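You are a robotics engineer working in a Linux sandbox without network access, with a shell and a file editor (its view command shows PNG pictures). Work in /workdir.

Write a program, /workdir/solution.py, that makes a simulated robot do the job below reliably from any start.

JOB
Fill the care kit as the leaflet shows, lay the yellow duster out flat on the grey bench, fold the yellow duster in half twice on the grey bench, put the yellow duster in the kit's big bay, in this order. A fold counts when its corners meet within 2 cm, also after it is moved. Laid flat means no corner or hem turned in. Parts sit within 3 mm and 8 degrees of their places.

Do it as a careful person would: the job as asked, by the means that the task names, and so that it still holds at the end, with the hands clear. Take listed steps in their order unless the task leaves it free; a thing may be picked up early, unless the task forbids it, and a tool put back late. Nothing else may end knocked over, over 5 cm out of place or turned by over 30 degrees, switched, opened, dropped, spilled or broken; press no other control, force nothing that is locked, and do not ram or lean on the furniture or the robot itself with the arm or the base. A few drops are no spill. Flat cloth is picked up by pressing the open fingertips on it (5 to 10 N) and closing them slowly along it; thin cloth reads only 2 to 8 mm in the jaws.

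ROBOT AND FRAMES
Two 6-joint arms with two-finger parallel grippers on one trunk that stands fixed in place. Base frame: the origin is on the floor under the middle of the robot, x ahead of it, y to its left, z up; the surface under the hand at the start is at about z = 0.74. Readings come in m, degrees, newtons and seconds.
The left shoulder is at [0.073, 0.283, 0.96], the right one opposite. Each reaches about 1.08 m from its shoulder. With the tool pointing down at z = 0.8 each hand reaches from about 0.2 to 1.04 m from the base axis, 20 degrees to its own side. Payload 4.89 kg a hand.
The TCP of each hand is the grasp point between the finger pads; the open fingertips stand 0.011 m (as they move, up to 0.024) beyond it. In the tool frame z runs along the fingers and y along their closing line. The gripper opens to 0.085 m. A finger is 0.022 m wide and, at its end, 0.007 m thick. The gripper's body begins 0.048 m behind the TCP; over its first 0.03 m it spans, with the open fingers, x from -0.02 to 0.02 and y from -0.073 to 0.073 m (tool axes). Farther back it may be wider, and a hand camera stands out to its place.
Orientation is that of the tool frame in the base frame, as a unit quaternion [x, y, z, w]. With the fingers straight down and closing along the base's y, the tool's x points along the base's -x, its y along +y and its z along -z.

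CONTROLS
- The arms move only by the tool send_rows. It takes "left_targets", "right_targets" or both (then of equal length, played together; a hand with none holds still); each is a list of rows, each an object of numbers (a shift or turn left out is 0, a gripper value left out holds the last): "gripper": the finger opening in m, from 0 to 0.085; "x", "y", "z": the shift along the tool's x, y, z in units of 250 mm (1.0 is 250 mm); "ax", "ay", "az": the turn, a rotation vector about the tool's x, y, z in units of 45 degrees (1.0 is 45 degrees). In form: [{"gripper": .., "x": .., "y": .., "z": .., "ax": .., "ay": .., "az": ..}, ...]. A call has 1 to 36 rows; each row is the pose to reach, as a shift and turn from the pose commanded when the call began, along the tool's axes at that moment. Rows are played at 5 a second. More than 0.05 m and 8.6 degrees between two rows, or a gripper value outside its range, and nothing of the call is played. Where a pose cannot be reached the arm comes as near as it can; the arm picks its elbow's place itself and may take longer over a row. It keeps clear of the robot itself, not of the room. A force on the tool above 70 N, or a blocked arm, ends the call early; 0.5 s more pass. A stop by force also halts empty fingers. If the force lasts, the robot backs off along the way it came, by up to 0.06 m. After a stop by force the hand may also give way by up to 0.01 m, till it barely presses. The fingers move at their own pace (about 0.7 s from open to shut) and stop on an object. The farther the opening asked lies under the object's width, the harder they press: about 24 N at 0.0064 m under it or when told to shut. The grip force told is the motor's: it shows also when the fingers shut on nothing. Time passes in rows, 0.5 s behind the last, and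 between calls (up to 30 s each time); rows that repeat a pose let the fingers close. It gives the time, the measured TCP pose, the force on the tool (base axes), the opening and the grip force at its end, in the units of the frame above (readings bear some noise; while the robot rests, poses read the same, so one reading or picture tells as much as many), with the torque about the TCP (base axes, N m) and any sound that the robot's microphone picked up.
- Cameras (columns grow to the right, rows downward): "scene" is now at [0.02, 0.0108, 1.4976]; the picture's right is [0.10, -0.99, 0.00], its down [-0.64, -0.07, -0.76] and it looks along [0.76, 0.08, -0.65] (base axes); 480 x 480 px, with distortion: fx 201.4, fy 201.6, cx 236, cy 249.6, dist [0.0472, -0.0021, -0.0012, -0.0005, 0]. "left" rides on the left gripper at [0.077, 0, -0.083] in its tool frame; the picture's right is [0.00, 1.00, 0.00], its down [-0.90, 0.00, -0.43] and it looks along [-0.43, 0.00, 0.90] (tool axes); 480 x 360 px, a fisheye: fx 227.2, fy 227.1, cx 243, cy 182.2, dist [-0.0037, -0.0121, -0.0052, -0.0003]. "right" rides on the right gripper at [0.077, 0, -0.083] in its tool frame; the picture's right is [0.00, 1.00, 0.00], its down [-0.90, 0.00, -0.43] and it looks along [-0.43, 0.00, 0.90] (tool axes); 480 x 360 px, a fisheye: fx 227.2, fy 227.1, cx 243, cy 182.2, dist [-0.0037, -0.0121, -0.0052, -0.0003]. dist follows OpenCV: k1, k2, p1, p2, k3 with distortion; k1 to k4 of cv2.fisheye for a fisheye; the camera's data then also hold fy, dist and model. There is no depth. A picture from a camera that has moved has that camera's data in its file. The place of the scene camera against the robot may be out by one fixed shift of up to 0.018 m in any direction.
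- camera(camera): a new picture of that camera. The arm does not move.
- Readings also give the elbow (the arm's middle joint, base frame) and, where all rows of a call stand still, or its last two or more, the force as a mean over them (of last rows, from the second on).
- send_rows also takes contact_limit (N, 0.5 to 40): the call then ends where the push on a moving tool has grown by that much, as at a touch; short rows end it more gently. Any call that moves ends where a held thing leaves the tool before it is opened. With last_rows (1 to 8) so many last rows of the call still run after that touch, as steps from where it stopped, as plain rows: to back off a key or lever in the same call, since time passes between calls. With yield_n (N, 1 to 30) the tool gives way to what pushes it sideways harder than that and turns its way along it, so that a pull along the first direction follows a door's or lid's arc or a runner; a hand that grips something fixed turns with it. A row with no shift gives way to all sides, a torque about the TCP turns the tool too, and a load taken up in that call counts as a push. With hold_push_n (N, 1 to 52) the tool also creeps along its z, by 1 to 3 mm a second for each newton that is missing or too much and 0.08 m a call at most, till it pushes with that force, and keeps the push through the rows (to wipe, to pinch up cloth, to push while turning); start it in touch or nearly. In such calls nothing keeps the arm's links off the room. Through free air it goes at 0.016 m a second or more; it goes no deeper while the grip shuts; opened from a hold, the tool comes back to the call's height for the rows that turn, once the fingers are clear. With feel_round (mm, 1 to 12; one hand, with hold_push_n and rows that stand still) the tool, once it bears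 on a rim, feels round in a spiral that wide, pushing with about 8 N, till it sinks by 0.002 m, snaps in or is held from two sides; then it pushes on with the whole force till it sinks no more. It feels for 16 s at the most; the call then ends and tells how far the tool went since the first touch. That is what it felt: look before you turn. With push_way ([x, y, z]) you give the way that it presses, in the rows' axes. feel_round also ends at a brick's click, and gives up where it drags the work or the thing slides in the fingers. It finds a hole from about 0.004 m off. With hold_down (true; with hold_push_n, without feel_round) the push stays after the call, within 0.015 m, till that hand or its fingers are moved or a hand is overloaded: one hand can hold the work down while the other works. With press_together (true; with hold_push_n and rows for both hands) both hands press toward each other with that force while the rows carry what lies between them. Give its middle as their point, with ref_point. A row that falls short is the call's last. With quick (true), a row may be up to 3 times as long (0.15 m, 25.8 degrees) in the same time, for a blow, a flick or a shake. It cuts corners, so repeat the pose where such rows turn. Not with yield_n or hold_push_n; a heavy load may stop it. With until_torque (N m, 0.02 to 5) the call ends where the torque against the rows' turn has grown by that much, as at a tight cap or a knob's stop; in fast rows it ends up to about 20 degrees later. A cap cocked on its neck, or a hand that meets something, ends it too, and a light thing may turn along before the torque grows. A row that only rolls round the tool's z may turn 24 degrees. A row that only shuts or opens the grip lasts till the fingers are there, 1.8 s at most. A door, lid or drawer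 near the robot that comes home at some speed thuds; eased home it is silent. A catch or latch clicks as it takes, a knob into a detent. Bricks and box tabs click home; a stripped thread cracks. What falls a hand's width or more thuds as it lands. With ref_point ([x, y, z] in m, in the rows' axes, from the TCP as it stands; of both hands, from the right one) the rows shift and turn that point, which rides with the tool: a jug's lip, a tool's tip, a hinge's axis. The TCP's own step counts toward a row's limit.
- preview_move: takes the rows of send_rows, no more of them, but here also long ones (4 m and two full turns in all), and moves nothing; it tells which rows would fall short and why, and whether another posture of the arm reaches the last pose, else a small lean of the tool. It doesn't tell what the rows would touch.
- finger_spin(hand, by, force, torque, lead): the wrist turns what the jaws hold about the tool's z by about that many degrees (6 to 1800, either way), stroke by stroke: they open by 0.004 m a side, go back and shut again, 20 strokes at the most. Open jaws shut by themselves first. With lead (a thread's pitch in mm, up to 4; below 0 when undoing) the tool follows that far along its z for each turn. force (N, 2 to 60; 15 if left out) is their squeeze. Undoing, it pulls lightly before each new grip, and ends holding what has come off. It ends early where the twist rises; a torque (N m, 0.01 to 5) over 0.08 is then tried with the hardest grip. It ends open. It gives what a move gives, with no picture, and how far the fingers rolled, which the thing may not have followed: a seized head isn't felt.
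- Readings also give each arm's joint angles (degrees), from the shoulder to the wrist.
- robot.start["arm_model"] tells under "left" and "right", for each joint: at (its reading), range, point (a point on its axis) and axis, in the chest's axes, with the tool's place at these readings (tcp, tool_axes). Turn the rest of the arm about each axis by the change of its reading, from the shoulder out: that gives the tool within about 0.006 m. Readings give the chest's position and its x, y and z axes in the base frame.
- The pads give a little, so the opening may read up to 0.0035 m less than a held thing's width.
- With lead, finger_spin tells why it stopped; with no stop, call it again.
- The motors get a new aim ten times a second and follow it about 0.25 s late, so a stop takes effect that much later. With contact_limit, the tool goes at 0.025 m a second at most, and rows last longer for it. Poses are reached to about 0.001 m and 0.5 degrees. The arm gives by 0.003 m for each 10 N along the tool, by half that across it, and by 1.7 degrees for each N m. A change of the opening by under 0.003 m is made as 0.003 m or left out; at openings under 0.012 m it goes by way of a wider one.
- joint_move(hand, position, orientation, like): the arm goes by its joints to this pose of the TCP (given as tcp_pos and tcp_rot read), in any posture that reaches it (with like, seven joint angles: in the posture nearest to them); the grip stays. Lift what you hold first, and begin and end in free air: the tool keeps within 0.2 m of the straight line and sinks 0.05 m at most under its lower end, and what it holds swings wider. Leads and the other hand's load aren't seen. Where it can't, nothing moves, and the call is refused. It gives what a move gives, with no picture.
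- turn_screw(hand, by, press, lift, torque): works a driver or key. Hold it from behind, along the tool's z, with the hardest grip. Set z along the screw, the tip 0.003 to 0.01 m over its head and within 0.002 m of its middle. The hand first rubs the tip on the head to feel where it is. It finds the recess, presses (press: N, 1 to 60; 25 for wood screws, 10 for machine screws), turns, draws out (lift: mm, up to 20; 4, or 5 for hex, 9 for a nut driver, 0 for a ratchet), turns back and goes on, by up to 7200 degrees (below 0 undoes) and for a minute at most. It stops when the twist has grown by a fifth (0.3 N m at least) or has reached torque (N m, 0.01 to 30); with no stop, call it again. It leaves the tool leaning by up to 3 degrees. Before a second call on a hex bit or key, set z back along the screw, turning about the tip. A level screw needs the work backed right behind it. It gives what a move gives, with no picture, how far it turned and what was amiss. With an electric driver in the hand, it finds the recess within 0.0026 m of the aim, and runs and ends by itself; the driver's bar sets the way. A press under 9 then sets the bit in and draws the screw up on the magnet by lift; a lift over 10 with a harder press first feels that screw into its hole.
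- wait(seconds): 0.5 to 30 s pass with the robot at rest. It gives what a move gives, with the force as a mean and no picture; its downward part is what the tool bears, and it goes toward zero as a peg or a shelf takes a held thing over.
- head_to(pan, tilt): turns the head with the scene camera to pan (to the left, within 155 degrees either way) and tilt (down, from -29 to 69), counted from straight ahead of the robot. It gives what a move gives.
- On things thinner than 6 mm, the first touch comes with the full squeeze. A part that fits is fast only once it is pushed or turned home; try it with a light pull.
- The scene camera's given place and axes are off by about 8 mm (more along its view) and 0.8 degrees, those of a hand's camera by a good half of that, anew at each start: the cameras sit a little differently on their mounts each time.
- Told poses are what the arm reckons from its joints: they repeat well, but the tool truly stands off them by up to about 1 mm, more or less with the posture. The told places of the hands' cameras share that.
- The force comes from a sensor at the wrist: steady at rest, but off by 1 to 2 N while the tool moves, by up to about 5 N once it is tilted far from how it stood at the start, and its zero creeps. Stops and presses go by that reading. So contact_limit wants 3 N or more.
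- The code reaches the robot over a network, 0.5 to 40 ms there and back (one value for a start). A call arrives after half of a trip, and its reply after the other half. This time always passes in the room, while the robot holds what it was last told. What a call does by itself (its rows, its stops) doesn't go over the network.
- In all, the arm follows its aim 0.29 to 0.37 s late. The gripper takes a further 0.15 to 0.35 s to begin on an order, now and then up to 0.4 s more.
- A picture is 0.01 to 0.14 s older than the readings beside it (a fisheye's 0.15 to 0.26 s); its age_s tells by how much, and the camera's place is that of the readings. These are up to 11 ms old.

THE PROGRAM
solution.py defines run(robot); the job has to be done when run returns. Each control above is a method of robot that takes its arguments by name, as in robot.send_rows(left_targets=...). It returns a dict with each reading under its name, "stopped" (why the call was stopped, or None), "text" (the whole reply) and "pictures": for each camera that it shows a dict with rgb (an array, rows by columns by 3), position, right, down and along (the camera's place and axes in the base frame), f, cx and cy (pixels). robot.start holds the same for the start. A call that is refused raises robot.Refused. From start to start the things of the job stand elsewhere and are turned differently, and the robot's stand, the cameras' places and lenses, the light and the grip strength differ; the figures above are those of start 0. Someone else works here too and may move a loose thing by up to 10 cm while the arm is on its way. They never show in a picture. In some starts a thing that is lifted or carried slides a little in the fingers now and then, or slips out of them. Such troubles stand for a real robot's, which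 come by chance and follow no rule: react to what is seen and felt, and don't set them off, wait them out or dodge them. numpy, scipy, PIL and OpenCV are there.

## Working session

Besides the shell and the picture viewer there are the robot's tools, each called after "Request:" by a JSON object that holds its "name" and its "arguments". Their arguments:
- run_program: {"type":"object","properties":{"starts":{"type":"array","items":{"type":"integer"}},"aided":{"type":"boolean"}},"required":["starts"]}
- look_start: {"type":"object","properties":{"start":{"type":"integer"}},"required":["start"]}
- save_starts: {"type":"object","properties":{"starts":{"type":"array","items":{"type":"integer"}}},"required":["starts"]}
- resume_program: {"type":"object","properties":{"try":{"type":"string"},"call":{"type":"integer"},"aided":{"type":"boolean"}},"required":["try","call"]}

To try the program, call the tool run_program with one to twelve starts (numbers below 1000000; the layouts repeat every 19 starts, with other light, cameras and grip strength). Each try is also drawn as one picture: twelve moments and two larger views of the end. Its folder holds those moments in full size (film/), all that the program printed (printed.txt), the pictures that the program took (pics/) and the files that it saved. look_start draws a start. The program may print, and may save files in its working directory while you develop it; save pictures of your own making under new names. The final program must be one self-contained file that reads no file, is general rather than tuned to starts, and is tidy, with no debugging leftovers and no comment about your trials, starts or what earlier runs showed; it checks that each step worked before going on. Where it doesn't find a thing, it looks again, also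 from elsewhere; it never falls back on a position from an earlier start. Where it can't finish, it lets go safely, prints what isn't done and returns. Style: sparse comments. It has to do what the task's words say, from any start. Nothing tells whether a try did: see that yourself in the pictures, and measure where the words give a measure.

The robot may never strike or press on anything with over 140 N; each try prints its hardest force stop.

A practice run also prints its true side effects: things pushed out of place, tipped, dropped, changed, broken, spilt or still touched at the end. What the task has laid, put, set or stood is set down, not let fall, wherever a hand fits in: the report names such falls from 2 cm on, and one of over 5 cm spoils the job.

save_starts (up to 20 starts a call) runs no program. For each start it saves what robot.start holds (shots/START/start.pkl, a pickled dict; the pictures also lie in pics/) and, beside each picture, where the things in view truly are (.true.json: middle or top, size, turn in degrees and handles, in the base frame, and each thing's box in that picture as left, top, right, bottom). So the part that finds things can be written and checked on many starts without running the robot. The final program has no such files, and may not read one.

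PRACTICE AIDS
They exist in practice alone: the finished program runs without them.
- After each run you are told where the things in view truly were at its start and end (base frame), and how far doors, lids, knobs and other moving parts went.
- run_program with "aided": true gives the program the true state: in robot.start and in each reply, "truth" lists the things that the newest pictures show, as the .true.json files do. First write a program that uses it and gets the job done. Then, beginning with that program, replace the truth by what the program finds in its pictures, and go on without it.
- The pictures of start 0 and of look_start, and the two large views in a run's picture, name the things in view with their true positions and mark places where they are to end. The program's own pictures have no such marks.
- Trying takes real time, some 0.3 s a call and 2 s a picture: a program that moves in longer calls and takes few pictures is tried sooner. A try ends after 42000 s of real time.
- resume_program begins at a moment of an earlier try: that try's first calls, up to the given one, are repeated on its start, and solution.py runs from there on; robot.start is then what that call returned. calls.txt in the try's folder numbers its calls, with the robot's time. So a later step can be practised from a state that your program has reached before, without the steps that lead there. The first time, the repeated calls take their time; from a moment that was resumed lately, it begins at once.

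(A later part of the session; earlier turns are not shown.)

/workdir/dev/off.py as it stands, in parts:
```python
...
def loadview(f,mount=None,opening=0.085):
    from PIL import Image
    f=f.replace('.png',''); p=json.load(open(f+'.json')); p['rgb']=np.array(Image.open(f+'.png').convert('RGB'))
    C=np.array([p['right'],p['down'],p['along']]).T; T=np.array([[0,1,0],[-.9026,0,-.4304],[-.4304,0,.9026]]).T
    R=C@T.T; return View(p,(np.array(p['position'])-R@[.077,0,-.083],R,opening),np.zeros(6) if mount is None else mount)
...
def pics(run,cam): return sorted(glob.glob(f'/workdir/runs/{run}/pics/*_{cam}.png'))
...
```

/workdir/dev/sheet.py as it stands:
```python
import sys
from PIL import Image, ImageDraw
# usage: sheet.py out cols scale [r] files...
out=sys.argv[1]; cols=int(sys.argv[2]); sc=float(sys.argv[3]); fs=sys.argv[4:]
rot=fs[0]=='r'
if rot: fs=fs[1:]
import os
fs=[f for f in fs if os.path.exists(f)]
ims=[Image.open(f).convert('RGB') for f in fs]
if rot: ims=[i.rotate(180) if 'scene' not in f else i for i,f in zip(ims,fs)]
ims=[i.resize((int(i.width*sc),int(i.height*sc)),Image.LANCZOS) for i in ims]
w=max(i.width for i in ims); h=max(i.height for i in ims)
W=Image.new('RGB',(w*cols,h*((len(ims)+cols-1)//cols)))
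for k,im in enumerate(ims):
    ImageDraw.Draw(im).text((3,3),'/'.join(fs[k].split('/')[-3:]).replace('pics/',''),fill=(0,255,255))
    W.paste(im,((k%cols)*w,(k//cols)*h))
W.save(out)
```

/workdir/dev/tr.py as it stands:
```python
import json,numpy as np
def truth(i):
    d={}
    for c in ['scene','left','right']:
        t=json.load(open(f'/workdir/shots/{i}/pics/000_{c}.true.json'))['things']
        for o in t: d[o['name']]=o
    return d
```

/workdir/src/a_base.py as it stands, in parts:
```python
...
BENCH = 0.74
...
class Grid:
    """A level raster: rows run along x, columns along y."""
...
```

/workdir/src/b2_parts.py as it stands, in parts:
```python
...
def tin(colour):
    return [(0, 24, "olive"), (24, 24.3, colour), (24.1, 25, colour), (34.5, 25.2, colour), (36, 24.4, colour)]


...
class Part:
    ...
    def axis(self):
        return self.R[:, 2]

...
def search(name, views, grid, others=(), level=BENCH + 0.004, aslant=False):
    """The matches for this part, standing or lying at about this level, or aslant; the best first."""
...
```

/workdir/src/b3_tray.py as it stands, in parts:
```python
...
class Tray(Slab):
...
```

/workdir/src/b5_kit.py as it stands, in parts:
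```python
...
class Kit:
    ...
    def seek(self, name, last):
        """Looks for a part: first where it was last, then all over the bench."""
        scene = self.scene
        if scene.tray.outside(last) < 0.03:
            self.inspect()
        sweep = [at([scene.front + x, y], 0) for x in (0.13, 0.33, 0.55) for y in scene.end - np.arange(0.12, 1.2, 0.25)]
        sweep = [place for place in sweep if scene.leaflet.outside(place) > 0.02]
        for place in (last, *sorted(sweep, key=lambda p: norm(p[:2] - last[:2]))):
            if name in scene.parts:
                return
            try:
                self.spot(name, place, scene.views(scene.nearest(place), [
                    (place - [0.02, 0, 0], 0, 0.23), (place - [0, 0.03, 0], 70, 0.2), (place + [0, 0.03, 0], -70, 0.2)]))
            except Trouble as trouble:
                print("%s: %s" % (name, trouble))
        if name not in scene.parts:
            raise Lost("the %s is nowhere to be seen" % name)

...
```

View /workdir/dev/a.png

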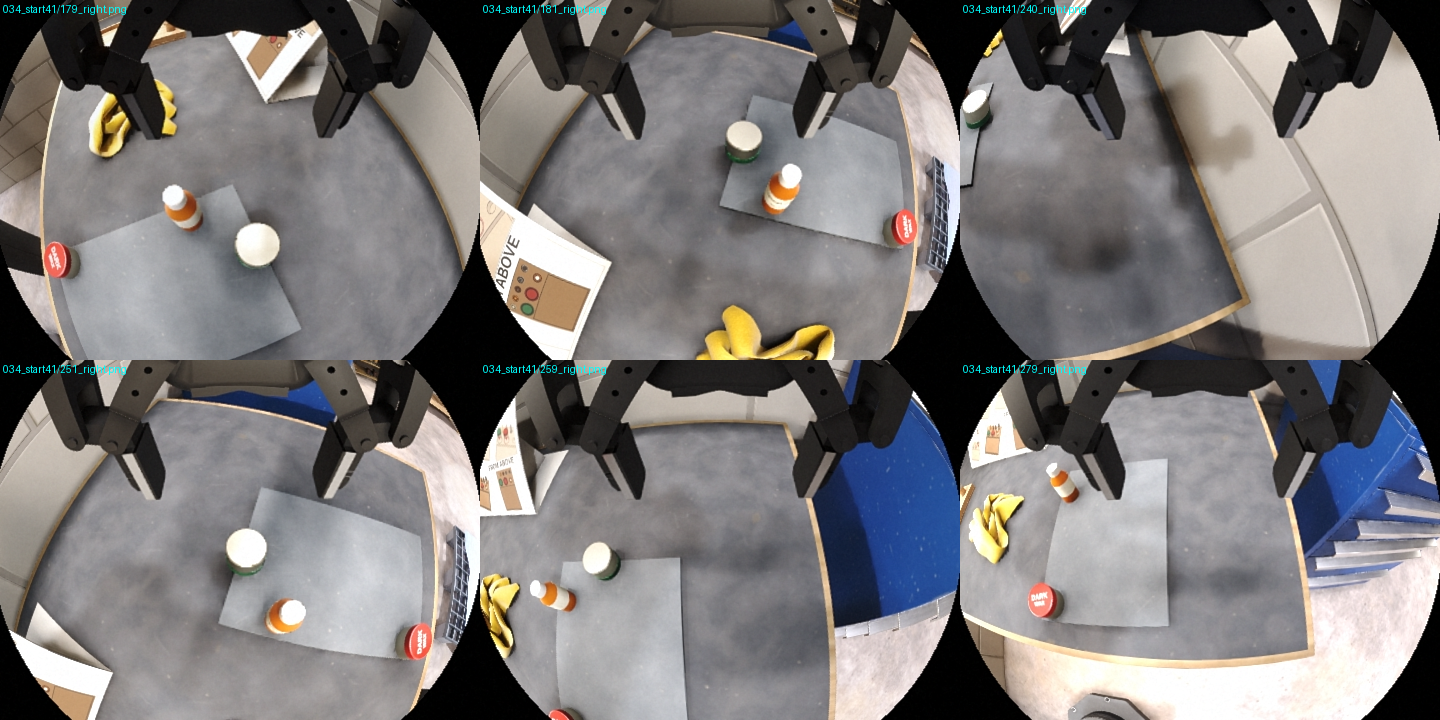

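```bash
cd /workdir && sed -i 's/return \[(0, 24, "olive"), (24, 24.3, colour)/return [(0, 23.6, "white"), (0.4, 24, "olive"), (24, 24.3, colour)/' src/b2_parts.py && sed -i 's/for x in (0.13, 0.33, 0.55)/for x in (0.13, 0.32, 0.5)/' src/b5_kit.py && head -1 runs/034_start41/log.txt && cat > dev/t3.py <<'EOF'
from off import *
import re,time
l=open('/workdir/runs/034_start41/log.txt').readline(); m=np.array(eval(re.findall(r'\[[^\[\]]*\]',l)[-1]))/1000
for ids in ((177,179,181),(247,249,251),(255,257,259)):
    fs=[f for f in pics('034_start41','right') if ids[0]-2<=int(f.split('/')[-1][:3])<=ids[-1]][-3:]
    vs=[loadview(f,m) for f in fs]; place=np.array([.83,-.27,0]); g=Grid(place-.25,place+.25,.003)
    for level,asl in (BENCH+.004,False),(Tray.top,False),(BENCH+.004,True):
        print([f.split('/')[-1][:3] for f in fs],asl,[(p.p.round(3).tolist(),round(p.axis[2],2),round(p.mark,2),round(p.like,2)) for p in search('green tin',vs,g,(),level,asl)[:2]])
EOF
cd dev; python3 t3.py | sed 's/np.float64//g'
```

```text
[21 39s 54r] front 0.505 tray [0.7049 0.3852 0.762 ] 0.95 board 0.84 leaflet [1.0578 0.1761 0.74  ] -4 0.97 [1.055, 0.171, 0.873] [1.3, 2.8, -1.8, 1.2, 8.3, -0.8] [1.3, 0.0, -2.5, -1.0, 6.3, 10.2]
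['177', '179', '181'] False [([0.838, -0.247, 0.764], (-1.0), np.float32(0.69), (0.56)), ([0.961, -0.012, 0.762], (1.0), (0.09), (0.3))]
['177', '179', '181'] False [([0.836, -0.243, 0.778], (-1.0), (0.11), (0.47)), ([0.957, -0.014, 0.78], (-0.99), (0.11), (0.43))]
['177', '179', '181'] True [([0.963, -0.01, 0.767], (-0.85), np.float32(0.14), (0.56)), ([0.963, -0.01, 0.767], (-0.85), np.float32(0.14), (0.56))]
['246', '248', '251'] False [([0.838, -0.247, 0.764], (-1.0), np.float32(0.7), (0.68)), ([0.965, -0.018, 0.769], (-0.05), (0.1), (0.5))]
['246', '248', '251'] False [([0.836, -0.247, 0.777], (-1.0), np.float32(0.13), (0.6)), ([0.956, -0.03, 0.78], (-0.99), np.float32(0.08), (0.54))]
['246', '248', '251'] True [([0.838, -0.247, 0.765], (-1.0), np.float32(0.71), (0.68)), ([0.84, -0.247, 0.765], (-1.0), np.float32(0.62), (0.69))]
['255', '257', '259'] False [([0.838, -0.247, 0.765], (-1.0), np.float32(0.76), (0.56)), ([0.838, -0.247, 0.765], (-1.0), np.float32(0.74), (0.56))]
['255', '257', '259'] False [([0.837, -0.247, 0.77], (-1.0), np.float32(0.34), (0.56)), ([0.957, -0.014, 0.779], (-0.99), (0.08), (0.43))]
['255', '257', '259'] True [([0.838, -0.247, 0.766], (-1.0), np.float32(0.75), (0.56)), ([0.838, -0.247, 0.766], (-1.0), np.float32(0.75), (0.56))]
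```

```bash
cd /workdir && ls -d runs/007*; ls runs/007_start2; python3 dev/sheet.py dev/a.png 5 0.55 $(for d in runs/007_*; do for k in 0 1 2 3 4; do if [ -f $d/top$k.png ]; then echo $d/top$k.png; else echo runs/007_start2/top0.png; fi; done; done); grep -h " it \|taut" runs/007_*/printed.txt | cut -c1-170 | head -40
```

```text
runs/007_start0
runs/007_start1
runs/007_start10
runs/007_start12
runs/007_start2
runs/007_start3
runs/007_start4
runs/007_start5
runs/007_start6
runs/007_start7
runs/007_start8
runs/007_start9
calls.txt
film
film.png
pics
printed.txt
solution.py
top0.png
top1.png
top2.png
top3.png
top4.png
truthlog.pkl
[3 4s 5r] it 0 area 0.208 ([[0.76, 0.178, 0.741], [0.799, 0.079, 0.741], [0.659, 0.146, 0.762], [0.68, 0.21, 0.741]], 0.2, 0.81)
[11 26s 176r] taut 0.16031391844345955 [ 0.52 -1.    0.37] [-0.42  1.74 -0.39]
[19 40s 249r] it 1 area 0.555 ([[0.636, 0.124, 0.776], [0.69, 0.005, 0.745], [0.749, 0.03, 0.745], [0.794, 0.235, 0.741]], 0.47, 0.78)
[33 76s 461r] it 2 area 0.698 ([[0.591, -0.013, 0.741], [0.765, 0.037, 0.749], [0.706, 0.172, 0.749], [0.536, 0.195, 0.741]], 0.61, 0.778)
[47 110s 615r] it 3 area 0.951 ([[0.825, -0.013, 0.742], [0.795, 0.19, 0.742], [0.514, 0.188, 0.744], [0.514, -0.027, 0.742]], 0.82, 0.766)
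[3 4s 4r] it 0 area 0.229 ([[0.732, 0.108, 0.748], [0.743, 0.009, 0.746], [0.628, 0.101, 0.792], [0.671, 0.191, 0.741]], 0.21, 0.801)
[11 32s 201r] taut 0.3969002063607155 [ 0.24 -2.14 -0.36] [0.13 2.29 0.13]
[19 46s 275r] it 1 area 0.552 ([[0.625, 0.041, 0.741], [0.832, -0.141, 0.771], [0.628, 0.081, 0.741], [0.828, 0.268, 0.741]], 0.47, 0.772)
[28 73s 396r] it 2 area 0.566 ([[0.625, 0.04, 0.741], [0.832, -0.145, 0.761], [0.632, 0.09, 0.741], [0.831, 0.268, 0.741]], 0.49, 0.769)
[37 92s 458r] it 3 area 0.587 ([[0.633, 0.057, 0.741], [0.827, -0.131, 0.757], [0.705, 0.06, 0.744], [0.836, 0.283, 0.763]], 0.5, 0.768)
[46 115s 537r] it 4 area 0.548 ([[0.636, 0.076, 0.741], [0.838, -0.118, 0.755], [0.696, 0.054, 0.744], [0.814, 0.287, 0.741]], 0.46, 0.769)
[3 4s 4r] it 0 area 0.227 ([[0.598, 0.028, 0.741], [0.641, -0.07, 0.745], [0.504, -0.014, 0.798], [0.517, 0.04, 0.744]], 0.21, 0.804)
[11 28s 183r] taut 0.20910022311456994 [ 0.19 -2.9  -0.05] [-0.51  2.98 -0.2 ]
[19 41s 250r] it 1 area 0.719 ([[0.395, -0.007, 0.741], [0.606, -0.065, 0.741], [0.648, -0.022, 0.763], [0.661, 0.151, 0.752]], 0.65, 0.77)
[28 63s 333r] it 2 area 0.697 ([[0.407, 0.017, 0.741], [0.607, -0.065, 0.741], [0.645, -0.016, 0.754], [0.643, 0.154, 0.752]], 0.63, 0.77)
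[3 4s 5r] it 0 area 0.223 ([[0.712, 0.197, 0.741], [0.767, 0.139, 0.741], [0.623, 0.169, 0.782], [0.61, 0.225, 0.741]], 0.2, 0.806)
[11 27s 157r] taut 0.16500361107488926 [ 0.02 -2.9  -0.09] [-0.43  2.47 -0.03]
[3 4s 4r] it 0 area 0.167 ([[0.658, 0.052, 0.741], [0.701, -0.037, 0.741], [0.585, 0.015, 0.797], [0.57, 0.09, 0.741]], 0.2, 0.798)
[11 28s 189r] taut 0.24160284487900752 [-0.36 -1.69 -0.14] [0.08 2.06 0.06]
[19 41s 250r] it 1 area 0.824 ([[0.451, 0.062, 0.741], [0.537, -0.138, 0.746], [0.714, -0.006, 0.742], [0.728, 0.159, 0.741]], 0.76, 0.775)
[33 78s 439r] it 2 area 0.926 ([[0.699, -0.117, 0.748], [0.457, -0.11, 0.741], [0.484, 0.205, 0.741], [0.7, 0.16, 0.743]], 0.85, 0.76)
[42 100s 498r] it 3 area 0.925 ([[0.7, -0.125, 0.756], [0.454, -0.119, 0.742], [0.468, 0.19, 0.741], [0.69, 0.159, 0.743]], 0.85, 0.764)
[51 118s 545r] it 4 area 0.926 ([[0.685, -0.137, 0.76], [0.447, -0.128, 0.741], [0.462, 0.183, 0.741], [0.684, 0.149, 0.743]], 0.85, 0.766)
[3 4s 5r] it 0 area 0.198 ([[0.772, 0.046, 0.741], [0.784, -0.042, 0.744], [0.682, 0.081, 0.781], [0.681, 0.134, 0.744]], 0.19, 0.815)
[11 26s 179r] taut 0.1526043257198334 [-0.41 -3.12 -0.2 ] [ 1.23  2.92 -0.02]
[19 39s 255r] it 1 area 0.443 ([[0.557, 0.105, 0.741], [0.725, -0.025, 0.761], [0.758, 0.072, 0.758], [0.798, 0.143, 0.753]], 0.41, 0.772)
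[27 64s 405r] taut 0.27500063793033286 [ 0.35 -2.19 -0.09] [ 0.37  2.   -0.25]
[35 78s 482r] it 2 area 0.479 ([[0.818, 0.202, 0.75], [0.713, -0.038, 0.743], [0.823, -0.025, 0.741], [0.634, -0.022, 0.741]], 0.44, 0.772)
[44 102s 562r] it 3 area 0.474 ([[0.785, 0.219, 0.745], [0.71, -0.027, 0.743], [0.821, -0.02, 0.741], [0.631, -0.009, 0.741]], 0.44, 0.773)
[53 121s 620r] it 4 area 0.479 ([[0.79, 0.227, 0.742], [0.709, -0.02, 0.743], [0.82, -0.019, 0.741], [0.631, 0.002, 0.741]], 0.44, 0.773)
[3 4s 4r] it 0 area 0.225 ([[0.67, 0.067, 0.741], [0.701, -0.02, 0.741], [0.617, 0.049, 0.799], [0.584, 0.129, 0.741]], 0.21, 0.812)
[11 24s 122r] taut 0.19871146436258397 [ 0.25 -2.83 -0.25] [ 0.14  2.56 -0.05]
[19 38s 193r] it 1 area 0.819 ([[0.419, 0.049, 0.742], [0.513, -0.113, 0.741], [0.73, -0.004, 0.742], [0.702, 0.173, 0.741]], 0.74, 0.766)
[28 64s 299r] it 2 area 0.839 ([[0.43, 0.067, 0.747], [0.512, -0.112, 0.741], [0.741, 0.009, 0.742], [0.709, 0.18, 0.741]], 0.76, 0.768)
[3 4s 4r] it 0 area 0.206 ([[0.578, 0.054, 0.741], [0.593, -0.029, 0.741], [0.506, 0.065, 0.807], [0.545, 0.136, 0.741]], 0.2, 0.821)
[11 33s 204r] taut 0.3858036426980174 [-0.37 -2.53 -0.19] [-0.14  3.26 -0.42]
[3 4s 5r] it 0 area 0.206 ([[0.77, -0.007, 0.741], [0.832, -0.082, 0.743], [0.684, -0.051, 0.79], [0.663, 0.025, 0.741]], 0.21, 0.808)
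[11 24s 121r] taut 0.1904041138828529 [-0.01 -1.84  0.16] [ 0.98  2.59 -0.49]
[19 38s 182r] it 1 area 0.685 ([[0.595, 0.005, 0.748], [0.756, -0.167, 0.741], [0.77, -0.114, 0.746], [0.88, 0.123, 0.741]], 0.65, 0.782)
[28 63s 278r] it 2 area 0.671 ([[0.605, 0.024, 0.741], [0.755, -0.166, 0.741], [0.773, -0.106, 0.745], [0.863, 0.124, 0.741]], 0.64, 0.782)
```

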